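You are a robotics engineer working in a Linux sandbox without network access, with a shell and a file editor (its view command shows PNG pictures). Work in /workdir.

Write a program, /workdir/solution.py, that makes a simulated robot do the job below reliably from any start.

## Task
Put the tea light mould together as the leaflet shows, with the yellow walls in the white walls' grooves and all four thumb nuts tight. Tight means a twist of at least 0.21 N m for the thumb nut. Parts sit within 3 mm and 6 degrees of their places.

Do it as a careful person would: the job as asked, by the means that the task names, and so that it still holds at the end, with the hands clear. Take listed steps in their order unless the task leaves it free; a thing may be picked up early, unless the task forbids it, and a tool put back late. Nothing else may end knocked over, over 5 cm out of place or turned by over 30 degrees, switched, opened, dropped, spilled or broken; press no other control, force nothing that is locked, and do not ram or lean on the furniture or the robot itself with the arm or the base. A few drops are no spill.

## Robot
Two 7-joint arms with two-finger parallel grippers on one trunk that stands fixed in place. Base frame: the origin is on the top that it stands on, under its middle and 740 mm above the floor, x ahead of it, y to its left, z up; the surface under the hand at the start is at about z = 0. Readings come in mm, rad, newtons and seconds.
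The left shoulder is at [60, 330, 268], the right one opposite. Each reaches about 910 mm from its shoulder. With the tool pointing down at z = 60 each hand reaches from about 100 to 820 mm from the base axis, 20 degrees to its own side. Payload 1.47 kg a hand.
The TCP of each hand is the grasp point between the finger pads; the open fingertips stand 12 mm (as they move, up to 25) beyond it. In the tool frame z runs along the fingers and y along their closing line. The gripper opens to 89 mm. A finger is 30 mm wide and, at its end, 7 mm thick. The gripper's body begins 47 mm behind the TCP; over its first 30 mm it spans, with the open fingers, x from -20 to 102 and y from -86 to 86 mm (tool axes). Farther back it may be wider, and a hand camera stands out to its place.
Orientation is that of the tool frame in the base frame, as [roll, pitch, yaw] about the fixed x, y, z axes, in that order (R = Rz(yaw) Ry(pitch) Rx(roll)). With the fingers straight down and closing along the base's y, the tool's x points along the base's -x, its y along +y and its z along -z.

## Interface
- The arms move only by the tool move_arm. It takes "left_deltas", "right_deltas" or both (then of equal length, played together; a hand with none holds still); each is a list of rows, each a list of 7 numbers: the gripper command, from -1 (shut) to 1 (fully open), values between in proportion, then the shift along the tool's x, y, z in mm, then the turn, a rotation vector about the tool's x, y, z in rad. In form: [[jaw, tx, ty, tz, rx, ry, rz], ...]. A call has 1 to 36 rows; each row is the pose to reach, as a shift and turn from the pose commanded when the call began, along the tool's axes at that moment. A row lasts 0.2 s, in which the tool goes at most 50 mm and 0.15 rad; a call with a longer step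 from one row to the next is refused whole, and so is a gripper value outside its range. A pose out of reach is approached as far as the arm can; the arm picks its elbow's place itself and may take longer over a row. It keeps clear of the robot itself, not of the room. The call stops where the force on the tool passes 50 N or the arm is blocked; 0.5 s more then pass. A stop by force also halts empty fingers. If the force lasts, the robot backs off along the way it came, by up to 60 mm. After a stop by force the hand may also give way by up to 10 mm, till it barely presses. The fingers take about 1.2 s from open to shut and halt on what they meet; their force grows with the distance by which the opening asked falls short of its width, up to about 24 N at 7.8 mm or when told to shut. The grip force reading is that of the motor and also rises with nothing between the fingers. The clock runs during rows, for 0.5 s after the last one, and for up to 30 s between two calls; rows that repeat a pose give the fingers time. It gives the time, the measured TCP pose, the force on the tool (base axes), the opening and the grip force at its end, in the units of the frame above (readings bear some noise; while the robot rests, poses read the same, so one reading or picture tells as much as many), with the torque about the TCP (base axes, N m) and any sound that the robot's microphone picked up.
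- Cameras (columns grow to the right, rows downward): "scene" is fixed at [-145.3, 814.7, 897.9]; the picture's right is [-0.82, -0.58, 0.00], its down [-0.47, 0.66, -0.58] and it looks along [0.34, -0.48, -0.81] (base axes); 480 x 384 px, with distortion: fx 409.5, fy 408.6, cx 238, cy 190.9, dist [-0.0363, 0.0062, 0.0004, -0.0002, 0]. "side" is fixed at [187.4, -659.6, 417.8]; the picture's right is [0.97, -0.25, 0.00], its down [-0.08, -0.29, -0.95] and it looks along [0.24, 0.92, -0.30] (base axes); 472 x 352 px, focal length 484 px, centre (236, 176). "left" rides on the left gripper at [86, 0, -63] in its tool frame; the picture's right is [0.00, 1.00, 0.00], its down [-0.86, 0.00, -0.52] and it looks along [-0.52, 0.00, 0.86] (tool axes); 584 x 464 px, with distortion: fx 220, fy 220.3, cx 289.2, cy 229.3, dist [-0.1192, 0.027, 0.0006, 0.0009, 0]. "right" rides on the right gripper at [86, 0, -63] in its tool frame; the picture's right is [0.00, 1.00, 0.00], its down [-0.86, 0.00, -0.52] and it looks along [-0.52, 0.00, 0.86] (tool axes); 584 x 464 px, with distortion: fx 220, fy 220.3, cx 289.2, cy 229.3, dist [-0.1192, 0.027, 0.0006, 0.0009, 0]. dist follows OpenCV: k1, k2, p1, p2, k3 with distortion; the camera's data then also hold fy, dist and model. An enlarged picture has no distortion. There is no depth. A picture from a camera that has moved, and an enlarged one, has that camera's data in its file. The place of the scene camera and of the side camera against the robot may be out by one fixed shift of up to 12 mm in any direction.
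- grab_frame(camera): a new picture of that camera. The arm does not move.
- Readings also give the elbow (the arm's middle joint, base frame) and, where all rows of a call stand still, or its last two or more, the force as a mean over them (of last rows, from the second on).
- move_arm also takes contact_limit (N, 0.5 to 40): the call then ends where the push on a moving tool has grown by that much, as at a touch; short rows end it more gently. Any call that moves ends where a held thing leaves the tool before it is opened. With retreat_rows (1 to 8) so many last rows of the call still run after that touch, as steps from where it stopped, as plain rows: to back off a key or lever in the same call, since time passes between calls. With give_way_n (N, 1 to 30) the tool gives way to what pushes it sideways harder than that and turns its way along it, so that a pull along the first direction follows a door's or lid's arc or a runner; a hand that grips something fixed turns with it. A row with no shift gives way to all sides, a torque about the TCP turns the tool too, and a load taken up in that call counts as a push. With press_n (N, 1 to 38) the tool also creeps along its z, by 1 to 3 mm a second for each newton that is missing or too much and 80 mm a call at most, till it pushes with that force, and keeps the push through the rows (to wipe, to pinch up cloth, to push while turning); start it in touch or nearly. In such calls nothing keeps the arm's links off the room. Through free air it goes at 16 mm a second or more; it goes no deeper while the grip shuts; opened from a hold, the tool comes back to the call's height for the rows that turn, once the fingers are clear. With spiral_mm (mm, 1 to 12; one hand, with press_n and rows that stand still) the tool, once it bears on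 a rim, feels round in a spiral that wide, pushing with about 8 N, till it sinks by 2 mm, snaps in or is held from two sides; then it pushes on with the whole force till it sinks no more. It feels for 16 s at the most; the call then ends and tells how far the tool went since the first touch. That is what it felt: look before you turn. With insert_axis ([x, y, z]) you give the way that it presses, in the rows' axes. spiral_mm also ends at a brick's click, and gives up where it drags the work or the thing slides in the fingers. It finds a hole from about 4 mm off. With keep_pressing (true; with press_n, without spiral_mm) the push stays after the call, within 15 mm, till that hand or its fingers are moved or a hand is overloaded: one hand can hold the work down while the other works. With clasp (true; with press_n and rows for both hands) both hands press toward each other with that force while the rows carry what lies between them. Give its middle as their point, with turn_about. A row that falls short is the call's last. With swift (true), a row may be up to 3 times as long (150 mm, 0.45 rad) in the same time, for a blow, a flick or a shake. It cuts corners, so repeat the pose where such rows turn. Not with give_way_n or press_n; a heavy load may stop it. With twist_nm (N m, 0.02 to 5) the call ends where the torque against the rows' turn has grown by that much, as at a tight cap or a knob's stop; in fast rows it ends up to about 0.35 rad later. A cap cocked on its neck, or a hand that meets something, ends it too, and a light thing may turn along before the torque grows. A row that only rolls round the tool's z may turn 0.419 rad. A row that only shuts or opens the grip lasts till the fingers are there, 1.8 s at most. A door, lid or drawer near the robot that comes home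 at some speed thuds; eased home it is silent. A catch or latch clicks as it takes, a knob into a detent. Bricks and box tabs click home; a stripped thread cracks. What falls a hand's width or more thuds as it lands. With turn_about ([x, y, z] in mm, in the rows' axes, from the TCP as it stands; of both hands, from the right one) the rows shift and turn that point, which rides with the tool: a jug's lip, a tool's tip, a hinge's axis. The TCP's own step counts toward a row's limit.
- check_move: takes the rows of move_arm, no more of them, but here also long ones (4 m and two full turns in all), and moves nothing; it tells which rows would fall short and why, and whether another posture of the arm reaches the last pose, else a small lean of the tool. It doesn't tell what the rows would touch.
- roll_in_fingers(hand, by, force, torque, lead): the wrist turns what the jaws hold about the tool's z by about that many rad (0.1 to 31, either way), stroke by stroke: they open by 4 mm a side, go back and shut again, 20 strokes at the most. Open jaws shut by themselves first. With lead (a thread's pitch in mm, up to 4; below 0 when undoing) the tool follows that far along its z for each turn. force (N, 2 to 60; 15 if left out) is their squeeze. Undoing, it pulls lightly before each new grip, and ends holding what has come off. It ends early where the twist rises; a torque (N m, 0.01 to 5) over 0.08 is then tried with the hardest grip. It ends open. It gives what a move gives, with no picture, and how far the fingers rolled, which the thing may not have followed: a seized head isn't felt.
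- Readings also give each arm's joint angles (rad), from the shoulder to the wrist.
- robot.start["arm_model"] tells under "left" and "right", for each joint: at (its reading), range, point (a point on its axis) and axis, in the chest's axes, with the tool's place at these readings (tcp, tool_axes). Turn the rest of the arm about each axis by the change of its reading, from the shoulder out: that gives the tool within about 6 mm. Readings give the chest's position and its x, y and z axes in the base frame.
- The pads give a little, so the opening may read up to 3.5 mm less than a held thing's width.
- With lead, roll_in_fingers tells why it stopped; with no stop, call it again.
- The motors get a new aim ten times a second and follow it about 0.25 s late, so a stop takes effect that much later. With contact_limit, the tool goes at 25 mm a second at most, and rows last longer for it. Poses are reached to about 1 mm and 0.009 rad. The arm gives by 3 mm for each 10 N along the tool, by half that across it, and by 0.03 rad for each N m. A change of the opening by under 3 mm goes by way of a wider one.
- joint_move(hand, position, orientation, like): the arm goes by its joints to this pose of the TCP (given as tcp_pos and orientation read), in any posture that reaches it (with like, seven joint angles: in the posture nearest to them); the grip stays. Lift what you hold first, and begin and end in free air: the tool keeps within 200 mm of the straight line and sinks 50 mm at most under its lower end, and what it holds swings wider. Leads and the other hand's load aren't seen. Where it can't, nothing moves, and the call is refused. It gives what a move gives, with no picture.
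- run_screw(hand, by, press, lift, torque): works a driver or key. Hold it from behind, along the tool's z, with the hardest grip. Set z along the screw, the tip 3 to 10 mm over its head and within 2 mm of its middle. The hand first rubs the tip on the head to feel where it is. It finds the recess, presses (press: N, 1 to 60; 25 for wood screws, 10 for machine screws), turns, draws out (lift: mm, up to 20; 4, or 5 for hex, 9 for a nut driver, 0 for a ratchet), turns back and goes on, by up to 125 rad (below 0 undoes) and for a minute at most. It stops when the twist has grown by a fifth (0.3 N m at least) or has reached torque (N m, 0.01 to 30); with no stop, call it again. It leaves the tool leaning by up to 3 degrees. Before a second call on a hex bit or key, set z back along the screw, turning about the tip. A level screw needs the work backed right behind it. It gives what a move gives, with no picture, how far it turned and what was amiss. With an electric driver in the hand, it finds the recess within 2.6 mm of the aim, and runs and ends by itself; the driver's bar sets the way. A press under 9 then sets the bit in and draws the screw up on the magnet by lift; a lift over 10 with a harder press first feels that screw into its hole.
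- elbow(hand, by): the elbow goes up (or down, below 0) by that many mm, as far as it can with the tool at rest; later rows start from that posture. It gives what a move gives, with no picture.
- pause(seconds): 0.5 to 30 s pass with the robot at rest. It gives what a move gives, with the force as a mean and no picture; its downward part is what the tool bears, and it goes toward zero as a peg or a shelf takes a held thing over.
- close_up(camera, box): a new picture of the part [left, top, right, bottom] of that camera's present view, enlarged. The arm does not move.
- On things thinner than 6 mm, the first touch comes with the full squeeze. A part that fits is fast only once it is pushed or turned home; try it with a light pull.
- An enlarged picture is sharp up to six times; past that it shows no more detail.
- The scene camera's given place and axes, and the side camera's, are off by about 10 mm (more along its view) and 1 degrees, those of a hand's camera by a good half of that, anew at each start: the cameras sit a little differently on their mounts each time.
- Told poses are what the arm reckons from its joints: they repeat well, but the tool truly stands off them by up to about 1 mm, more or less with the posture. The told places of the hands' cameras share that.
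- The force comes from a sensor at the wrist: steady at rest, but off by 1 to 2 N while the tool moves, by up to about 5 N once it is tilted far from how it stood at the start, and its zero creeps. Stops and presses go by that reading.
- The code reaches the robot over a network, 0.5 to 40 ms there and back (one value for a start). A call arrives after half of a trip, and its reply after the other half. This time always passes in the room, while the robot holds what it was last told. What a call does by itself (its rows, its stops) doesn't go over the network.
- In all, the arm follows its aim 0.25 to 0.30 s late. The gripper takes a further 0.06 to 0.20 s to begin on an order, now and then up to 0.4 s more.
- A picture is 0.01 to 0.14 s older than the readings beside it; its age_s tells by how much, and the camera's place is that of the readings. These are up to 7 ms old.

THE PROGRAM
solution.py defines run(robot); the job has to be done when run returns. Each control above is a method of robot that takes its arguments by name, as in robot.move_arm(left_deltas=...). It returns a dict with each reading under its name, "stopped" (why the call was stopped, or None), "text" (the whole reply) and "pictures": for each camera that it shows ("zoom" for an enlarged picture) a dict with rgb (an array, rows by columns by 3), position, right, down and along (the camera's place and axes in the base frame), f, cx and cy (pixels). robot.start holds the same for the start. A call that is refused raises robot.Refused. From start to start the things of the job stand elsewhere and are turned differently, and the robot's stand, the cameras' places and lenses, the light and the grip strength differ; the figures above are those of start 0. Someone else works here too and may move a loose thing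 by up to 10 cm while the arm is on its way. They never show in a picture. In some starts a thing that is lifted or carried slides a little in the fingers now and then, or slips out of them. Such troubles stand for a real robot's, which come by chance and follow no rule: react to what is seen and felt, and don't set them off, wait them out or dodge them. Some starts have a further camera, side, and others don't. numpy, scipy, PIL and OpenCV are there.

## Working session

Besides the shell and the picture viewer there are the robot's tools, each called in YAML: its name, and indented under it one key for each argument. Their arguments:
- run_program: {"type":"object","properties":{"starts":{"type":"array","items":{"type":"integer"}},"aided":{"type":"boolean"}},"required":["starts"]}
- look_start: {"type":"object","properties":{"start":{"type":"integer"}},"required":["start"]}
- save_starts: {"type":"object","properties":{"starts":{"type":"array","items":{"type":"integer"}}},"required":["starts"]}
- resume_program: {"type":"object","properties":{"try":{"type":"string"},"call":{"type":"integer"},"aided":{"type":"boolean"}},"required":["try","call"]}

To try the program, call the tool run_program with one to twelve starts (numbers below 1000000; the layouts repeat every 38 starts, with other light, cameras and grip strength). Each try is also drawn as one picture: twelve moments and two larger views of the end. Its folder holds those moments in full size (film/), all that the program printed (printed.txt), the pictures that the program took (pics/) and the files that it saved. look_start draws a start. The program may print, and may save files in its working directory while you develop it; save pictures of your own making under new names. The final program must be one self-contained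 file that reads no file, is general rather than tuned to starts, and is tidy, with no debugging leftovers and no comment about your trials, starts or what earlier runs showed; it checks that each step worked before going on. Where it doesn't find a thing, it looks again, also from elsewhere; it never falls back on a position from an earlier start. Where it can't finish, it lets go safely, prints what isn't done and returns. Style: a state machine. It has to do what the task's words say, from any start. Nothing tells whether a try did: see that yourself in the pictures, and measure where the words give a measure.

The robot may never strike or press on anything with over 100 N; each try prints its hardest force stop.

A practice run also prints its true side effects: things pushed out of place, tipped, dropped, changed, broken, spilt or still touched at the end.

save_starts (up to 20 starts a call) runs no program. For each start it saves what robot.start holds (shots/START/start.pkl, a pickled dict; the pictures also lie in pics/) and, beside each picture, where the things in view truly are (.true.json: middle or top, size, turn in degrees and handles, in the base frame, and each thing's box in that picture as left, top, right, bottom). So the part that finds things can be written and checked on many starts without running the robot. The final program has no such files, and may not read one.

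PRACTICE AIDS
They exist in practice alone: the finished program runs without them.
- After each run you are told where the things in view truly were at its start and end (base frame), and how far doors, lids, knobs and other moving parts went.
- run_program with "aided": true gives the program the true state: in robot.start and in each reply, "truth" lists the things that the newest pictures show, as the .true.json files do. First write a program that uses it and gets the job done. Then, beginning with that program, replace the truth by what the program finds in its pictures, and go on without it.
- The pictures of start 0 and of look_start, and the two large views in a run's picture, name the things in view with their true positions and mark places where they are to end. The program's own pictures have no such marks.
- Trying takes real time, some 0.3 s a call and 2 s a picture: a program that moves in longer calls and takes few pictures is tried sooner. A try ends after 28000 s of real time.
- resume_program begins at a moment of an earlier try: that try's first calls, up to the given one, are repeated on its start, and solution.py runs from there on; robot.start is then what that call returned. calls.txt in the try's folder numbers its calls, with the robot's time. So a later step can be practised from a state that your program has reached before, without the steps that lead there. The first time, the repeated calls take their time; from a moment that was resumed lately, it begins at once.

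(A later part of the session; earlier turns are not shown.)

```bash
cd /workdir && wc -l src/*.py && cat src/0_head.py src/a_geometry.py src/b_parts.py
```

```text
    21 src/0_head.py
   251 src/a_geometry.py
   160 src/b_parts.py
   442 src/c_vision.py
   342 src/d_world.py
   259 src/e_hand.py
   323 src/f_plan.py
   501 src/g_job.py
  2299 total
"""Puts the tea light mould together: cores, long walls, short walls, clamp bars, thumb nuts.

The hand cameras find everything by fitting models of the parts to edges in the pictures.  A state
machine takes one part at a time from the table to its seat and checks each step by sight and feel.
Lengths are in millimetres, angles in radians.
"""

import functools
import itertools
import math

import cv2
import numpy as np
from scipy.spatial import ConvexHull
from scipy.spatial.transform import Rotation

# What a surface looks like.  HOLE marks the rim of a hole, which is darker inside.
BLUE, PINK, YELLOW, PALE, DARK, METAL, NOT_TABLE, HOLE = range(8)
COLOURED = (BLUE, PINK, YELLOW, PALE)       # without bare metal, whose glints make false edges


# ----------------------------------------------------------------------------
# Rigid transforms (4 x 4 matrices, millimetres)
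# ----------------------------------------------------------------------------

X_AXIS, Y_AXIS, UP = np.eye(3)


def frame(rotation=None, origin=(0, 0, 0)):
    pose = np.eye(4)
    if rotation is not None:
        pose[:3, :3] = rotation
    pose[:3, 3] = origin
    return pose


def shift(x=0.0, y=0.0, z=0.0):
    return frame(None, (x, y, z))


def upright(x, y, z, yaw=0.0):
    c, s = math.cos(yaw), math.sin(yaw)
    return frame([[c, -s, 0], [s, c, 0], [0, 0, 1]], (x, y, z))


def nudge(step):
    """The transform of a shift (step[:3]) and a rotation vector (step[3:6])."""
    return frame(cv2.Rodrigues(np.asarray(step[3:6], float))[0], step[:3])


def turned(axis, angle):
    return frame(cv2.Rodrigues(axis * angle)[0])


def inverse(pose):
    return frame(pose[:3, :3].T, -pose[:3, :3].T @ pose[:3, 3])


def apply(pose, points):
    return np.asarray(points, float) @ pose[:3, :3].T + pose[:3, 3]


def turn_of(pose):
    return Rotation.from_matrix(pose[:3, :3]).as_rotvec()


def angle_between(a, b):
    return float(np.linalg.norm(turn_of(inverse(a) @ b)))


def tilted(pose, old, new):
    """The pose turned about its own origin, the short way, so that direction `old` becomes `new`."""
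    axis = np.cross(old, new)
    sine = np.linalg.norm(axis)
    turn = turned(axis / sine if sine > 1e-9 else Y_AXIS, math.atan2(sine, old @ new))
    return frame((turn @ pose)[:3, :3], pose[:3, 3])


def raised(pose, by):
    return shift(z=by) @ pose


def yaw_of(pose):
    return math.atan2(pose[1, 0], pose[0, 0])


def on_table(pose):
    return upright(*pose[:2, 3], 0, yaw_of(pose))


def wrap(angle, period=2 * math.pi):
    return (angle + period / 2) % period - period / 2


def unit(vectors):
    return vectors / np.maximum(np.linalg.norm(vectors, axis=-1, keepdims=True), 1e-12)


def cross(a, b):
    return np.array([a[1] * b[2] - a[2] * b[1], a[2] * b[0] - a[0] * b[2], a[0] * b[1] - a[1] * b[0]])


def square_to(axis, vector):
    """The direction of that part of the vector which is at right angles to the axis."""
    rest = vector - (vector @ axis) * axis
    return rest / max(math.sqrt(rest @ rest), 1e-12)


def gap(a, b):
    """Horizontal distance between two poses."""
    return float(np.linalg.norm(a[:2, 3] - b[:2, 3]))


# ----------------------------------------------------------------------------
# Shapes: convex solids that hide things, and the edges that a camera can see
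# ----------------------------------------------------------------------------


def rectangle(length, width):
    return np.array([[1, -1], [1, 1], [-1, 1], [-1, -1]]) * (length / 2, width / 2)


def polygon(radius, sides, centre=(0, 0), phase=0.0):
    angles = phase + np.arange(sides) * 2 * math.pi / sides
    return np.c_[np.cos(angles), np.sin(angles)] * radius + centre


class Shape:
    """Edge samples carry the normals of the two faces that meet there and the tint of the solid."""

    def __init__(self, *tints):
        self.tints = tints          # those for which the whole shape can be mistaken
        self.solids = []
        self.corners = np.zeros((0, 3))
        self._samples = []
        self._hulls = []

    def edge(self, a, b, face1, face2, tint, step, bevel=0.0, outline_only=False):
        a, b = np.asarray(a, float), np.asarray(b, float)
        count = max(1, int(round(np.linalg.norm(b - a) / step)))
        for part in (np.arange(count) + 0.5) / count:
            self._samples.append([*(a + (b - a) * part), *unit(b - a), *face1, *face2,
                                  tint, bevel, outline_only])

    def solid(self, points):
        points = np.asarray(points, float)
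        self._hulls.append(ConvexHull(points))
        self.solids.append(np.unique(self._hulls[-1].equations.round(5), axis=0))
        self.corners = np.vstack([self.corners, points])
        return self

    def post(self, centre, radius, low, high):
        return self.solid([[*p, z] for p in polygon(radius * 1.03, 12, centre) for z in (low, high)])

    def block(self, x, y, z):
        return self.solid(list(itertools.product(x, y, z)))

    def prism(self, outline, low, high, tint, step=4.0, bevel=0.0, smooth=False):
        """An upright prism; with a bevel, the outline and heights are those of its inner core."""
        outline = np.asarray(outline, float)
        ahead = np.roll(outline, -1, axis=0)
        along = unit(ahead - outline)
        sides = np.c_[along[:, 1], -along[:, 0], np.zeros(len(outline))]
        for i, (a, b) in enumerate(zip(outline, ahead)):
            self.edge([*a, high], [*b, high], UP, sides[i], tint, step, bevel)
            self.edge([*a, low], [*b, low], -UP, sides[i], tint, step, bevel)
            if np.cross(sides[i - 1], sides[i])[2] > 0:
                self.edge([*a, low], [*a, high], sides[i - 1], sides[i], tint, step, bevel, smooth)
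        outer = outline + bevel * (sides + np.roll(sides, 1, axis=0))[:, :2]
        return self.solid([[*p, z] for p in outer for z in (low - bevel, high + bevel)])

    def hole(self, centre, radius, height, facing=1):
        for way in polygon(1.0, 16):
            point, along = np.r_[centre + radius * way, height], np.array([-way[1], way[0], 0])
            self.edge(point - 0.01 * along, point + 0.01 * along, facing * UP, np.r_[-way, 0], HOLE, 1.0)
        return self

    def add(self, other, pose):
        for hull in other._hulls:
            self.solid(apply(pose, hull.points))
        vectors = other.samples[:, :12].reshape(-1, 4, 3) @ pose[:3, :3].T
        vectors[:, 0] += pose[:3, 3]
        self._samples += np.c_[vectors.reshape(-1, 12), other.samples[:, 12:]].tolist()
        return self

    def bottom(self, pose):
        return apply(pose, self.corners)[:, 2].min()

    def samples(self):
        return np.array(self._samples, float)

    def skin(self):
        """Points along the edges of the solids, for measuring clearances."""
        points = [self.corners]
        for hull in self._hulls:
            for face, beside in enumerate(hull.neighbors):
                for k, other in enumerate(beside):
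                    if other > face and hull.equations[face, :3] @ hull.equations[other, :3] < 0.999:
                        a, b = hull.points[np.delete(hull.simplices[face], k)]
                        points.append(np.linspace(a, b, 2 + int(np.linalg.norm(b - a) / 7))[1:-1])
        return np.vstack(points)

    def ball(self):
        middle = (self.corners.min(axis=0) + self.corners.max(axis=0)) / 2
        return middle, np.linalg.norm(self.corners - middle, axis=1).max()

    def first_hit(self, pose, eye, points, margin=0.0):
        """At what fraction of the way from the eye to each point the shape is met; 1 where it is not."""
        back = inverse(pose)
        start, rays = apply(back, eye), apply(back, points) - apply(back, eye)
        middle, radius = self.ball
        near = np.linalg.norm(np.cross(unit(rays), middle - start), axis=1) < radius + 2 * abs(margin)
        rays, hits = rays[near], np.ones(len(rays))
        for planes in self.solids if len(rays) else ():
            room = margin - planes[:, 3] - planes[:, :3] @ start
            rate = rays @ planes[:, :3].T
            with np.errstate(divide="ignore", invalid="ignore"):
                crossing = room / rate
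            enter = np.maximum(np.where(rate < 0, crossing, 0.0).max(axis=1), 0.0)
            leave = np.where(rate >= 0, crossing, 1.0).min(axis=1)
            hits[near] = np.minimum(hits[near], np.where(enter < leave, enter, 1.0))
        return hits

    def hides(self, pose, eye, points, margin=0.0):
        return self.first_hit(pose, eye, points, margin) < 1

    def depth(self, pose, points):
        """Roughly how far each point is outside the shape (negative inside)."""
        local = apply(inverse(pose), points)
        return np.min([(local @ p[:, :3].T + p[:, 3]).max(axis=1) for p in self.solids], axis=0)

    def visible_edges(self, pose, eye, others=()):
        """Edge points, tangents and outward normals (own frame), tints, and which are outlines."""
        table = self.samples
        own_eye = apply(inverse(pose), eye)
        sight = unit(own_eye - table[:, 0:3])
        front1 = np.sum(sight * table[:, 6:9], axis=1)
        front2 = np.sum(sight * table[:, 9:12], axis=1)
        outline = (front1 > 0) != (front2 > 0)
        crease = (front1 > 0.08) & (front2 > 0.08) & (table[:, 14] == 0)
        rim = table[:, 12] == HOLE
        keep = np.where(rim, front1 > 0.2, outline | crease)
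        table, sight, outline, rim = table[keep], sight[keep], outline[keep], rim[keep]
        middle = unit(table[:, 6:9] + table[:, 9:12])
        across = unit(np.cross(table[:, 3:6], sight))
        across *= np.where(np.sum(across * middle, axis=1) < 0, -1.0, 1.0)[:, None]
        outward = np.where(rim[:, None], table[:, 9:12], np.where(outline[:, None], across, middle))
        points = table[:, 0:3] + outward * table[:, 13:14]
        clear = np.where(rim[:, None], table[:, 6:9], outward) * (0.3 + 0.5 * table[:, 13:14])
        seen = ~self.hides(np.eye(4), own_eye, points + clear)
        for shape, place, margin in others:
            seen &= ~shape.hides(place, eye, apply(pose, points), margin)
        tints = table[:, 12].astype(int)
        return points[seen], table[seen, 3:6], outward[seen], tints[seen], (outline | rim)[seen]


def separation(shape, pose, other, place, enough):
    """A lower bound on the distance between two shapes, worked out only up to `enough`."""
    nearest = enough
    for (one, at), (two, to) in itertools.permutations([(shape, pose), (other, place)]):
        middle, radius = two.ball
        if np.linalg.norm(apply(to, middle) - apply(at, one.ball[0])) > radius + one.ball[1] + enough:
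            break
        points = apply(inverse(to) @ at, one.skin)
        inside = (points > two.corners.min(axis=0) - enough) & (points < two.corners.max(axis=0) + enough)
        points = points[inside.all(axis=1)]
        if len(points):
            nearest = min(nearest, two.depth(np.eye(4), points).min())
    return nearest


# ----------------------------------------------------------------------------
# The kit, the other things on the table, and the gripper
# ----------------------------------------------------------------------------

PLATE_TOP, MAT_TOP, PIN_TOP, STUD_TOP = 14.0, 20.0, 27.0, 77.0
STUD_X, STUD_Y, PIN_X, GROOVE_X = 92.0, 38.0, 34.0, 77.0
WALL_TOP = MAT_TOP + 40.0
BAR_TOP = WALL_TOP + 8.0
STUDS = [(i * STUD_X, j * STUD_Y) for i, j in ((1, 1), (-1, -1), (1, -1), (-1, 1))]
REST_TOP = 12.0


def plate_shape():
    shape = Shape().prism(rectangle(248.4, 138.4), 0.8, PLATE_TOP - 0.8, METAL, 6.0, bevel=0.8)
    shape.prism(rectangle(231.0, 111.0), PLATE_TOP + 0.5, MAT_TOP - 0.5, BLUE, 4.0, bevel=0.5)
    for stud in STUDS:
        shape.prism(polygon(2.85, 20, stud), MAT_TOP, STUD_TOP - 0.7, METAL, 5.0, smooth=True)
    for side in (1, -1):
        shape.post((side * PIN_X, 0), 3.0, MAT_TOP, PIN_TOP)
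    return shape


def core_shape():
    shape = Shape(PINK).prism(polygon(19.5, 40), -9, 9, PINK, 3.0, bevel=0.5, smooth=True)
    return shape.hole((0, 0), 3.3, -9.5, -1)


def long_wall_shape():
    """The grooves are on the +y side."""
    outline = [(110, -10), (110, 10)]
    for x in (GROOVE_X, -GROOVE_X):
        outline += [(x + 6.8, 10), (x + 6.8, 5.2), (x - 6.8, 5.2), (x - 6.8, 10)]
    shape = Shape(PALE, METAL).prism(outline + [(-110, 10), (-110, -10)], -20, 20, PALE, 4.0)
    for x, side in itertools.product((STUD_X, -STUD_X), (1, -1)):
        shape.hole((x, 0), 3.7, 20 * side, side)
    return shape


def short_wall_shape():
    return Shape(YELLOW).prism(rectangle(62.6, 9.6), -18.8, 18.8, YELLOW, 2.5, bevel=1.2)


def bar_shape():
    shape = Shape(METAL, PALE).prism(rectangle(104, 36), -4, 4, METAL, 3.0)
    for x, side in itertools.product((STUD_Y, -STUD_Y), (1, -1)):
        shape.hole((x, 0), 3.7, 4 * side, side)
    return shape


def nut_shape():
    """A knob on a narrow brass hub."""
    shape = Shape(DARK).prism(polygon(13.7, 36), -3.5, 7.5, DARK, 3.0, smooth=True).post((0, 0), 7, -7.5, -3.5)
    return shape.hole((0, 0), 3.1, 7.5)


def leaflet_shape():
    """A board that leans away along +x from its foot at x = 0."""
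    shape, top = Shape(PALE, METAL, DARK, YELLOW), np.array([160.0, 0, 265])
    front = unit(np.array([-265.0, 0, 160]))
    shape.edge((0, -210, 0), (0, 210, 0), front, -UP, PALE, 10.0)
    for side in (1, -1):
        shape.edge((0, 210 * side, 0), top + (0, 210 * side, 0), front, (0, side, 0), PALE, 10.0)
    return shape.solid([(x, y, z) for x, z in ((0, 0), (160, 265), (193, 0)) for y in (210, -210)])


class Mark:
    """A feature that tells which way round a part is: its points differ in colour from plain ones."""

    def __init__(self, points, plain, facing, channels):
        self.points, self.plain = np.array(points, float), np.array(plain, float)
        self.facing, self.channels = facing, channels


def ring(radius, height, count=8):
    return np.c_[polygon(radius, count), np.full(count, height)]


GROOVE_MARKS = [Mark([(x + dx, 7.6, 20 * side) for dx in (-3, 0, 3)], [(x + dx, 7.6, 20 * side) for dx in (-13, 14, -18)],
                     side * UP, (2, 2, 1)) for x in (GROOVE_X, -GROOVE_X) for side in (1, -1)]
HOLE_MARKS = [Mark(ring(1.0, -9.5, 4), ring(9.0, -9.5), -UP, (0, 0, 1))]
HUB_MARKS = [Mark(ring(5.3, -7.5), ring(11.5, -3.5), -UP, (0, 1, 0))] + [
    Mark([7 * way - 5.5 * UP], [13.7 * way + 2 * UP], way, (0, 1, 0)) for way in ring(1, 0)]


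class Kind:
    """A kind of part.  Its frame is at its middle, z up, and the fingers close along its y to seat it."""

    def __init__(self, name, shape, size, seats, entry, tip_height, symmetry, marks=()):
        self.name, self.shape, self.tint, self.seats = name, shape, shape.tints[0], seats
        self.size = np.array(size, float)
        self.length, self.width, self.height = size
        self.entry = entry              # height at which its underside first meets the mould
        self.tip_height = tip_height    # of the fingertips over its underside
        self.round = symmetry is None
        self.turns = np.arange(24) * math.pi / 12 if self.round else symmetry   # about z, leaving it the same
        self.marks = marks
        self.edges = shape.samples[shape.samples[:, 12] == self.tint]
        body = shift(z=self.edges[:, 2].mean())
        self.flip = body @ turned(Y_AXIS if self.round else UP, math.pi) @ inverse(body)    # only marks show it

    @property
    def outline(self):
        return polygon(self.width / 2, 16) if self.round else rectangle(self.length, self.width)

    def regrips(self, up):
        """How often a part that lies with this direction of its own upward has to be turned to stand right."""
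        axis = np.abs(up).argmax()
        if axis == 2:
            return 2 if self.round and up[2] < 0 else 0
        return 2 if axis == 1 and self.length > FULL_OPENING else 1


PLATE = plate_shape()
CORE = Kind("mould core", core_shape(), (40, 40, 19), [upright(s * PIN_X, 0, MAT_TOP + 9.5) for s in (1, -1)],
            PIN_TOP, 3.5, None, HOLE_MARKS)
LONG_WALL = Kind("long wall", long_wall_shape(), (220, 20, 40),
                 [upright(0, -STUD_Y, MAT_TOP + 20), upright(0, STUD_Y, MAT_TOP + 20, math.pi)],
                 STUD_TOP, 21.0, (0,), GROOVE_MARKS)
SHORT_WALL = Kind("short wall", short_wall_shape(), (65, 12, 40),
                  [upright(s * GROOVE_X, 0, MAT_TOP + 20, math.pi / 2) for s in (1, -1)], WALL_TOP, 21.0, (0, math.pi))
BAR = Kind("clamp bar", bar_shape(), (104, 36, 8),
           [upright(s * STUD_X, 0, WALL_TOP + 4, math.pi / 2) for s in (1, -1)], STUD_TOP, 1.5, (0, math.pi))
NUT = Kind("thumb nut", nut_shape(), (27.4, 27.4, 15), [upright(x, y, BAR_TOP + 7.5) for x, y in STUDS],
           STUD_TOP, 3.5, None, HUB_MARKS)
LEAFLET_ORDER = (CORE, LONG_WALL, SHORT_WALL, BAR, NUT)

LEAFLET = leaflet_shape()
CLOCK = Shape(DARK, PALE, METAL).prism(polygon(110, 48), 40, 52, NOT_TABLE, 15.0, smooth=True).post((0, 0), 71, 0, 40)
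BAR_REST = (Shape(YELLOW, PINK).block((17, 27), (-60, 60), (0, REST_TOP)).block((-27, -17), (-60, 60), (0, REST_TOP))
            .block((-17, 17), (-5, 5), (0, 5)))
ARM_BASE = (Shape(PALE, METAL).post((0, 0), 65, 0, 12).post((0, 0), 49, 0, 160).post((0, 0), 85, 160, 340)
            .block((-110, 0), (-35, 35), (0, 60)))
TRUNK = (Shape(DARK, PALE, METAL).post((0, 0), 52, 0, 75).block((-115, 68), (-30, 30), (70, 105))
         .solid([(x + dx, y, z) for x, z in ((0, 100), (-110, 760)) for dx in (-25, 25) for y in (-25, 25)]))

FULL_OPENING = 89.0


def fingertip(opening):
    """How far the fingertips stand beyond the TCP; they swing out on links as they close."""
    return math.sqrt(54.7 ** 2 - (opening / 2 - 9) ** 2) - 29.7


@functools.lru_cache(maxsize=None)
def gripper(opening, with_camera=True):
    shape, half, tip = Shape(), opening / 2, fingertip(opening)
    for s in (1, -1):
        shape.block((-15.3, 15.3), (s * half, s * (half + 7.5)), (tip - 39, tip))
        shape.block((-9.5, 9.5), (s * half, s * (half + 14)), (tip - 40, tip - 9))
        shape.block((-14, 14), (s * min(half, 25), s * (half + 18)), (-47, tip - 36))
        links = ((half + 5, tip - 40), (half + 18, tip - 40), (min(half + 49, 88), tip - 58),
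                 (min(half + 49, 88), tip - 76), (45, -85))
        shape.solid([(x, s * y, z) for x in (-8, 8) for y, z in links])
    shape.solid([(s * x, y, z) for s in (1, -1) for x, z in ((24, -43), (34, -140)) for y in (-50, 50)])
    if with_camera:
        shape.block((-52, -25), (-18, 18), (-108, -68)).block((60, 106), (-24, 24), (-95, -52))
        shape.post((0, 0), 50, -300, -140)
    return shape
```

```bash
cd /workdir && cat src/c_vision.py
```

```text
# ----------------------------------------------------------------------------
# Pictures
# ----------------------------------------------------------------------------

def ramp(values, low, high):
    return np.clip((values - low) / (high - low), 0, 1)


def log_colour(rgb):
    """Redness, blueness (both against green) and brightness; exposure changes only the last."""
    logs = np.log(rgb + 6.0)
    return np.dstack([logs[..., 0] - logs[..., 1], logs[..., 2] - logs[..., 1], logs.mean(axis=2)])


def table_colour(rgb):
    colour = log_colour(cv2.GaussianBlur(rgb.astype(np.float32), (0, 0), 1.5)).reshape(-1, 3)
    green = (colour[:, 0] < -0.08) & (colour[:, 1] < -0.08) & (colour[:, 1] > -0.45)
    return np.median(colour[green] if green.any() else colour, axis=0)


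def camera_pose(picture):
    axes = np.column_stack([picture["right"], picture["down"], picture["along"]])
    return frame(Rotation.from_matrix(axes).as_matrix(), picture["position"])


class Lens:
    def __init__(self, picture):
        self.size = np.array(picture["rgb"].shape[1::-1])
        self.focal = np.array([picture["f"], picture.get("fy", picture["f"])])
        self.centre = np.array([picture["cx"], picture["cy"]]) - 0.5
        self.distortion = picture.get("dist")

    def pixels(self, points):
        """Where points of the camera frame appear."""
        flat = points[..., :2] / np.maximum(points[..., 2:], 1.0)
        if self.distortion is not None:
            k1, k2, p1, p2, _ = self.distortion
            x, y = flat[..., 0], flat[..., 1]
            r2 = x * x + y * y
            radial = 1 + k1 * r2 + k2 * r2 * r2
            flat = np.stack([x * radial + 2 * p1 * x * y + p2 * (r2 + 2 * x * x),
                             y * radial + p1 * (r2 + 2 * y * y) + 2 * p2 * x * y], axis=-1)
        return flat * self.focal + self.centre

    def rays(self, stride):
        """Directions in the camera frame, with z = 1, through a grid of pixels."""
        pixels = np.dstack(np.meshgrid(*(np.arange(0.0, n, stride) for n in self.size)))
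        rays = np.dstack([(pixels - self.centre) / self.focal, np.ones(pixels.shape[:2])])
        for _ in range(8):
            rays[..., :2] -= 0.7 * (self.pixels(rays) - pixels) / self.focal
        return rays

    def shows(self, points, border=2):
        pixels = self.pixels(points)
        return (points[..., 2] > 20) & ((pixels > border) & (pixels < self.size - 1 - border)).all(axis=-1)


def sample(image, pixels):
    pixels = np.clip(pixels, -1e4, 1e4).astype(np.float32)
    return cv2.remap(image, pixels[..., 0], pixels[..., 1], cv2.INTER_LINEAR, borderMode=cv2.BORDER_REPLICATE)


class View(Lens):
    """A picture from a hand's camera, with the pose and opening of that hand."""

    def __init__(self, picture, hand):
        super().__init__(picture)
        self.hand = hand
        self.tool = frame(camera_pose(picture)[:3, :3] @ hand.told_mount[:3, :3].T, hand.tool[:3, 3])
        self.fingers = gripper(round(hand.opening), False)
        self.rgb = cv2.GaussianBlur(picture["rgb"].astype(np.float32), (0, 0), 0.7)
        self._tints = {}

    @property
    def camera(self):
        return self.tool @ self.hand.mount

    def blockers(self, things, margin=1.5):
        return [(self.fingers, self.tool, 2.0 if self.hand.calibrated else 7.0)] + [(*t, margin) for t in things]

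    def sees(self, points, things):
        camera = self.camera
        seen = self.shows(apply(inverse(camera), points))
        for shape, pose, margin in self.blockers(things):
            seen[seen] = ~shape.hides(pose, camera[:3, 3], points[seen], margin)
        return seen

    def background(self, things, tint, stride, far=1500.0):
        """Small pictures of the known things: their depth, and where they could be taken for the tint."""
        camera, rays = self.camera, self.rays(stride)
        ends = apply(camera, far * rays.reshape(-1, 3))
        depth, alike = np.ones(len(ends)), np.zeros(len(ends), bool)
        for shape, pose, margin in self.blockers(things, 1.0):
            hits = shape.first_hit(pose, camera[:3, 3], ends, margin)
            alike = np.where(hits < depth, tint in shape.tints, alike)
            depth = np.minimum(depth, hits)
        return far * depth.reshape(rays.shape[:2]), alike.reshape(rays.shape[:2])

    def values(self, image, points):
        return sample(image, self.pixels(apply(inverse(self.camera), points))[None])[0]

    def colour(self):
        return (log_colour(cv2.GaussianBlur(self.rgb, (0, 0), 0.6)) - self.hand.table_colour).astype(np.float32)

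    def tint(self, which):
        """How well each pixel agrees with the tint, from 0 to 1."""
        if which not in self._tints:
            red, blue, light = cv2.split(self.colour)
            grey = ramp(red, 0.05, 0.12) * ramp(red, 0.42, 0.32) * ramp(blue, -0.08, 0.0) * ramp(blue, 0.42, 0.3)
            self._tints[which] = {
                BLUE: lambda: ramp(blue, 0.25, 0.42) * ramp(red, 0.25, 0.1),
                PINK: lambda: ramp(red, 0.36, 0.56) * ramp(blue, 0.0, 0.2),
                YELLOW: lambda: 0.6 * ramp(blue, -0.05, -0.25) * ramp(red, 0.12, 0.24) + 0.4 * ramp(blue, -0.3, -0.6),
                PALE: lambda: grey * ramp(light, -0.5, -0.1),
                METAL: lambda: grey * ramp(light, -0.7, -0.3),
                DARK: lambda: (np.maximum(grey, ramp(light, -0.8, -1.1) * ramp(np.abs(blue), 0.35, 0.22))
                               * (0.65 * ramp(light, 0.45, 0.15) + 0.35 * ramp(light, 0.0, -0.35))),
                NOT_TABLE: lambda: np.maximum(ramp(np.hypot(red, blue), 0.1, 0.2), ramp(light, 0.55, 0.8)),
                HOLE: lambda: light * 3,
            }[which]().astype(np.float32)
        return self._tints[which]


# ----------------------------------------------------------------------------
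# Fitting a shape to the edges in pictures
# ----------------------------------------------------------------------------

class EdgeMatches:
    """For each visible edge point of a shape, the few likeliest picture edges across it."""

    def __init__(self, view, shape, camera, pose, things, reach, only):
        points, tangents, outward, tints, outline = shape.visible_edges(
            pose, camera[:3, 3], view.blockers(things))
        seen_as = inverse(camera) @ pose
        keep = view.shows(apply(seen_as, points), 4)
        if only is not None:
            keep &= np.isin(tints, only) & outline
        self.view, self.points, self.count = view, points[keep], int(keep.sum())
        if not self.count:
            return
        tints, self.outline = tints[keep], outline[keep]
        self.tints = tints
        self.pixels = view.pixels(apply(seen_as, self.points))
        along = unit(view.pixels(apply(seen_as, self.points + 0.1 * tangents[keep])) - self.pixels)
        self.across = np.c_[along[:, 1], -along[:, 0]]
        outside = view.pixels(apply(seen_as, self.points + 0.1 * outward[keep])) - self.pixels
        self.across *= np.where(np.sum(self.across * outside, axis=1) < 0, -1, 1)[:, None]
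        self.scale = view.focal[0] / apply(seen_as, self.points)[:, 2]
        self._find_edges(along, tints, reach)

    def _find_edges(self, along, tints, reach, choices=4, flank=3):
        span = int(min(reach * self.scale.max(), 120)) + flank + 3
        steps = np.arange(-span, span + 1.0)
        grid = self.pixels[:, None] + steps[None, :, None] * self.across[:, None]
        slides = [k * along[:, None] for k in (-2, -1, 0, 1, 2)]
        profile = np.mean([sample(self.view.rgb, grid + slide) for slide in slides], axis=0)
        slope = np.linalg.norm(np.gradient(profile, axis=1), axis=2)
        contrast = slope / (profile.mean(axis=2) + 25)
        tinted = np.zeros(slope.shape)
        for tint in set(tints):
            tinted[tints == tint] = sample(self.view.tint(tint), grid[tints == tint])
        inner, outer = np.roll(tinted, flank, axis=1), np.roll(tinted, -flank, axis=1)
        agrees = np.where(self.outline[:, None], np.maximum(inner - outer, 0.45 * np.minimum(inner, outer)),
                          0.7 * np.minimum(inner, outer))
        agrees = np.where((tints == HOLE)[:, None], inner - outer, agrees)
        before, after = np.roll(slope, 1, axis=1), np.roll(slope, -1, axis=1)
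        usable = (slope > before) & (slope >= after) & (abs(steps) <= span - flank)
        usable &= ((grid > 1) & (grid < self.view.size - 2)).all(axis=2)
        weight = usable * (0.08 + 0.92 * np.clip(agrees, 0, 1)) * contrast ** 2 / (contrast ** 2 + 0.022 ** 2)
        where = steps + 0.5 * (before - after) / np.minimum(before - 2 * slope + after, -1e-6)
        best = np.argsort(-weight, axis=1)[:, :choices]
        self.weights = np.take_along_axis(weight, best, axis=1)
        self.offsets = np.take_along_axis(where, best, axis=1) / self.scale[:, None]

    def moved(self, camera, pose):
        """How far each point has moved across its edge under other poses, in mm."""
        pixels = self.view.pixels(apply(inverse(camera) @ pose, self.points))
        return np.sum((pixels - self.pixels) * self.across, axis=1) / self.scale


class Fit:
    """Finds the parameters with which `model(parameters, view)` -> (camera, pose) explains the edges.

    `spread` is how far each parameter is expected to be off, and `reach` how far (mm) an edge may be.
    """

    def __init__(self, views, shape, model, spread, reach, things=(), only=None, explore=True):
        self.spread = np.asarray(spread, float)
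        self.parameters = np.zeros(len(spread))
        self.support, self.score, self.merit, self.count = 0.0, 0.0, 0.0, 0
        for stage in range(3):
            self.matches = [EdgeMatches(v, shape, *model(self.parameters, v), things, reach, only) for v in views]
            self.matches = [m for m in self.matches if m.count]
            if sum(m.count for m in self.matches) < 10:
                return
            self._improve(model, reach, explore and stage < 2 and reach > 1.5)
            reach = max(reach / 3, 1.0)

    def _improve(self, model, reach, explore):
        offsets = np.vstack([m.offsets for m in self.matches])
        weights = np.vstack([m.weights for m in self.matches])
        finest = np.maximum(0.3, 0.7 / np.concatenate([m.scale for m in self.matches]))[:, None]
        probes = np.diag(self.spread) * 0.01
        slopes = np.array([np.concatenate([m.moved(*model(self.parameters + probe, m.view)) for m in self.matches])
                           for probe in probes]).T / 0.01
        start, step = self.parameters / self.spread, np.zeros(len(self.spread))

        def agreement(steps, width):
            misses = offsets - (steps @ slopes.T)[..., None]
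            return weights * np.exp(-0.5 * (misses / np.maximum(width, finest)) ** 2), misses

        widths = [reach / 2, reach / 3, reach / 5, reach / 8]
        if explore:
            rng = np.random.default_rng(0)
            size = min(1.0, reach / np.abs(slopes).mean(axis=0).max() / 2)
            for shrink in (1.0, 0.5, 0.25):
                trials = step + size * shrink * np.vstack([0 * step, rng.normal(size=(300, len(step)))])
                scores = agreement(trials, reach * shrink / 5)[0].max(axis=2).mean(axis=1)
                step = trials[np.argmax(scores - 0.004 * np.sum((start + trials) ** 2, axis=1))]
            widths = [reach / 10]
        rows = np.arange(len(offsets))
        for width in 2 * widths[:1] + widths + 4 * [0.0]:
            fits, misses = agreement(step, width)
            best = fits.argmax(axis=1)
            trust = fits[rows, best] / (1.5 * finest[:, 0]) ** 2
            normal = slopes.T @ (slopes * trust[:, None]) + np.eye(len(step))
            step = step + np.linalg.solve(normal, slopes.T @ (trust * misses[rows, best]) - start - step)
        self.parameters = self.parameters + step * self.spread
        found = agreement(step, 1.7 * finest)[0].max(axis=1)
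        telling = np.concatenate([m.outline for m in self.matches])
        self.count, self.score = int(telling.sum()), float(found.mean())
        self.support = float(np.mean(found[telling] > 0.15)) if self.count else 0.0
        self.merit = self.score * math.sqrt(self.count)


def fit_pose(views, shape, pose, spread, reach, things=(), axes=None, only=None):
    """Refines a pose; `spread` is for shifts and turns about `axes` (the base's if left out)."""
    pivot = frame(None if axes is None else axes[:3, :3], pose[:3, 3])
    rest = inverse(pivot) @ pose
    fit = Fit(views, shape, lambda x, view: (view.camera, pivot @ nudge(x) @ rest), spread, reach, things, only)
    fit.pose = pivot @ nudge(fit.parameters) @ rest
    return fit


def tint_share(views, kind, pose, things):
    """How much of the part's middle shows its tint, and how much of it is in sight at all."""
    middle = kind.edges[:, :3].mean(axis=0)
    inner = kind.edges[::max(1, len(kind.edges) // 40), :3] - middle
    points = apply(pose, middle + np.vstack([0.8 * inner, 0.6 * inner]))
    shares, sight = [], 0.0
    for view in views:
        seen = view.sees(points, things)
        if seen.any():
            shares.append(view.values(view.tint(kind.tint), points[seen]))
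            sight = max(sight, seen.mean())
    return (float(np.concatenate(shares).mean()), sight) if shares else (0.0, 0.0)


def lies_flipped(views, kind, pose, things):
    """Whether the marks show the part to be the other way round."""
    verdict = 0.0
    for view, mark, (sign, place) in itertools.product(views, kind.marks, ((-1, pose), (1, pose @ kind.flip))):
        eye, count = view.camera[:3, 3], len(mark.points)
        points = apply(place, np.vstack([mark.points, mark.plain]))
        sight = eye - points[0]
        square_on = unit(sight) @ place[:3, :3] @ mark.facing
        seen = view.sees(points, things) & ~kind.shape.hides(place, eye, points, -0.8)
        if square_on > 0.25 and seen[:count].mean() > 0.6 and seen[count:].mean() > 0.4:
            colours = view.values(view.colour, points)
            contrast = np.abs(colours[:count][seen[:count]].mean(axis=0)
                              - np.median(colours[count:][seen[count:]], axis=0)) @ mark.channels
            verdict += sign * (contrast - 0.2) * square_on * view.focal[0] / np.linalg.norm(sight)
    return verdict > 0


# ----------------------------------------------------------------------------
# Searching the table for a flat outline at a known height
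# ----------------------------------------------------------------------------

NO_EDGE = (0.3, 0.0, 0.3)       # the edge tensor that is assumed where no camera sees the table


class Pattern:
    """Points that should show a tint, points that should not, and edge points with their normals."""

    def __init__(self, tint, height, inside, outside, edges, normals, yaws):
        self.tint, self.height, self.yaws = tint, height, yaws
        self.inside, self.outside, self.edges, self.normals = map(np.array, (inside, outside, edges, normals))

    @classmethod
    def of_outline(cls, outline, tint, height):
        ahead = np.roll(outline, -1, axis=0)
        edges, normals = [], []
        for a, b in zip(outline, ahead):
            count = 1 if len(outline) > 4 else int(np.clip(np.linalg.norm(b - a) / 7, 4, 9))
            edges += [a + (b - a) * part for part in (np.arange(count) + 0.5) / count]
            normals += [unit(np.array([b[1] - a[1], a[0] - b[0]]))] * count
        edges, normals = np.array(edges), np.array(normals)
        extent = outline.max(axis=0)
        inside = edges * (1 - np.minimum(5, 0.45 * extent) / extent)
        turns = 1 if len(outline) > 4 else int(np.clip(extent[0], 30, 90))
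        return cls(tint, height, inside, edges + 6 * normals, edges, normals, np.arange(turns) * math.pi / turns)


class TopMap:
    """The pictures of several views, laid over each other on a level plane."""

    def __init__(self, views, height, tint, things, area, cell=2.0):
        self.corner, self.cell = np.array(area[0], float), cell
        counts = (np.ceil((np.array(area[1]) - self.corner) / cell / 3) * 3).astype(int)
        x, y = np.meshgrid(*(self.corner[k] + cell * np.arange(counts[k]) for k in (0, 1)))
        plane = np.dstack([x, y, np.full(x.shape, height)])
        coarse = plane[1::3, 1::3]
        total, self.fill, self.tensor = np.zeros(x.shape), np.zeros(x.shape), np.zeros((*x.shape, 3))
        for view in views:
            seen = view.sees(coarse.reshape(-1, 3), things).reshape(coarse.shape[:2])
            points = apply(inverse(view.camera), plane)
            steepness = (view.camera[2, 3] - height) / np.linalg.norm(points, axis=2)
            weight = np.kron(seen, np.ones((3, 3))) * steepness ** 4
            pixels = view.pixels(points)
            rgb = sample(view.rgb, pixels)
            gx, gy = (cv2.Sobel(rgb, -1, *order) / (8 * (rgb.mean(axis=2, keepdims=True) + 25))
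                      for order in ((1, 0), (0, 1)))
            tensor = np.dstack([(gx * gx).sum(axis=2), (gx * gy).sum(axis=2), (gy * gy).sum(axis=2)])
            tensor /= tensor[..., :1] + tensor[..., 2:] + 0.07 ** 2
            self.tensor += tensor * weight[..., None]
            self.fill += sample(view.tint(tint), pixels) * weight
            total += weight
        self.seen = total > 0.02
        self.fill = np.where(self.seen, self.fill / np.maximum(total, 1e-6), 0.5)
        self.tensor = np.where(self.seen[..., None], self.tensor / np.maximum(total, 1e-6)[..., None], NO_EDGE)

    def matches(self, pattern, limit, spacing):
        """The best placings of the pattern, as upright poses at height zero."""
        pad = int(np.linalg.norm(pattern.outside, axis=1).max() / self.cell) + 2
        fill = np.pad(self.fill, pad, constant_values=0.5)
        tensor = np.dstack([np.pad(self.tensor[..., k], pad, constant_values=v) for k, v in enumerate(NO_EDGE)])
        width, fill, tensor = fill.shape[1], fill.ravel(), tensor.reshape(-1, 3)
        tinted = cv2.dilate((self.seen & (self.fill > 0.6)).astype(np.uint8), np.ones((5, 5)))
        centres = np.flatnonzero(np.pad(tinted, pad))
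        found = []
        for yaw in pattern.yaws:
            turn = upright(0, 0, 0, yaw)[:2, :2].T
            inner, outer, edges = (np.rint(points @ turn / self.cell).astype(int) @ (1, width)
                                   for points in (pattern.inside, pattern.outside, pattern.edges))
            spots = centres[fill[centres[:, None] + inner[::4]].mean(axis=1) > 0.5]
            spots = spots[fill[spots[:, None] + outer[::3]].mean(axis=1) < 0.85]
            inside, outside = (fill[spots[:, None] + offsets].mean(axis=1) for offsets in (inner, outer))
            likely = (inside > 0.55) & (outside < 0.8)
            spots, score = spots[likely], (inside * (1 - 0.7 * outside))[likely]
            nx, ny = (pattern.normals @ turn).T
            score *= np.einsum("ijk,jk->i", tensor[spots[:, None] + edges], np.c_[nx * nx, 2 * nx * ny, ny * ny])
            score /= len(edges)
            places = (np.c_[spots % width, spots // width] - pad) * self.cell + self.corner
            found.append(np.c_[places, np.full(len(spots), yaw), score][score > 0.12])
        found, poses = np.vstack(found), []
        while len(found) and len(poses) < limit:
            x, y, yaw, _ = found[found[:, 3].argmax()]
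            poses.append(upright(x, y, 0, yaw))
            local = (found[:, :2] - (x, y)) @ poses[-1][:2, :2]
            found = found[(np.abs(local) > spacing).any(axis=1)]
        return poses


# ----------------------------------------------------------------------------
# Searching the space round a spot for a part that may lie any way up
# ----------------------------------------------------------------------------

class TintedSpace:
    """For each cell of space, how well the views that see it agree on a tint."""

    CELL, RADIUS, HEIGHT, STRIDE = 3.0, 240.0, 135.0, 2

    def __init__(self, views, tint, things, spot):
        self.corner = np.r_[spot[:2, 3] - self.RADIUS, -self.CELL + 1]
        counts = (np.array([2 * self.RADIUS, 2 * self.RADIUS, self.HEIGHT]) / self.CELL).astype(int)
        cells = self.corner + self.CELL * np.indices(counts).reshape(3, -1, counts[2]).transpose(1, 2, 0)
        total, fill = np.zeros(cells.shape[:2]), np.zeros(cells.shape[:2])
        for view in views:
            depth, alike = view.background(things, tint, self.STRIDE)
            points = apply(inverse(view.camera), cells)
            pixels = view.pixels(points)
            column, row = np.clip(np.rint(pixels / self.STRIDE), 0, np.flip(depth.shape) - 1).astype(int).T
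            seen = view.shows(points) & (points[..., 2] < depth[row, column].T)
            fill += seen * sample(view.tint(tint), pixels) * np.where(alike[row, column].T, 0.75, 1.0)
            total += seen
        self.fill = np.zeros(counts)
        self.fill[1:-1, 1:-1, 1:-1] = ((fill / np.maximum(total, 2)) ** 2).reshape(counts)[1:-1, 1:-1, 1:-1]

    def at(self, points):
        cells = np.clip(np.rint((points - self.corner) / self.CELL), 0, np.array(self.fill.shape) - 1).astype(int)
        return self.fill[cells[..., 0], cells[..., 1], cells[..., 2]]

    def matches(self, kind, limit):
        """Poses in which the part's edges lie just inside the tinted space, from an annealed random search."""
        rng, tinted = np.random.default_rng(0), np.argwhere(self.fill > 0.4)
        if len(tinted) < 20:
            return []
        edges = kind.edges[rng.permutation(len(kind.edges))[:48]]
        outward = unit(edges[:, 6:9] + edges[:, 9:12])
        inner, outer = edges[:, :3] - 2.0 * outward, edges[:, :3] + 4.5 * outward

        def rate(turns, places):
            inside, outside = (self.at(points @ turns.transpose(0, 2, 1) + places[:, None]).mean(axis=1)
                               for points in (inner, outer))
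            return inside - 0.5 * outside

        count = 40000
        places = self.corner + self.CELL * tinted[rng.integers(len(tinted), size=count)]
        lean = rng.normal(size=(count, 3)) * rng.choice((0.0, 0.15, 0.6), size=(count, 1))
        stances = Rotation.create_group("O")[rng.integers(24, size=count)]
        turns = (Rotation.from_rotvec(rng.uniform(0, 7, (count, 1)) * UP) * Rotation.from_rotvec(lean)
                 * stances).as_matrix()
        for keep, step in zip(np.geomspace(600, 80, 12).astype(int), np.geomspace(6, 0.8, 12)):
            scores = rate(turns, places)
            best = distinct(turns, places, scores, kind, keep, step)
            turns, places = np.repeat(turns[best], 25, axis=0), np.repeat(places[best], 25, axis=0)
            moves = step * rng.normal(size=(len(places), 6)) * (np.arange(len(places)) % 25 > 0)[:, None]
            turns = turns @ Rotation.from_rotvec(moves[:, 3:] * turn_per_mm(kind)).as_matrix()
            places = places + 0.7 * moves[:, :3]
        scores = rate(turns, places)
        return [frame(turns[i], places[i]) for i in distinct(turns, places, scores, kind, limit, 7) if scores[i] > 0.2]


def turn_per_mm(kind):
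    """The turns about the part's own axes that move its corners by a millimetre."""
    return 2 / np.sqrt(kind.size @ kind.size - kind.size ** 2)


def distinct(turns, places, scores, kind, limit, spacing):
    """The indices of the best placings, leaving out those that cover the same space as a better one."""
    order = np.argsort(-scores)[:20 * limit + 2000]
    spans = np.einsum("nij,j,nkj->nik", turns[order], kind.size / 2, turns[order]).reshape(-1, 9)
    keys, chosen = np.c_[places[order], 0.7 * spans], []
    while len(order) and len(chosen) < limit:
        chosen.append(order[0])
        apart = np.linalg.norm(keys - keys[0], axis=1) > spacing
        order, keys = order[apart], keys[apart]
    return chosen
```

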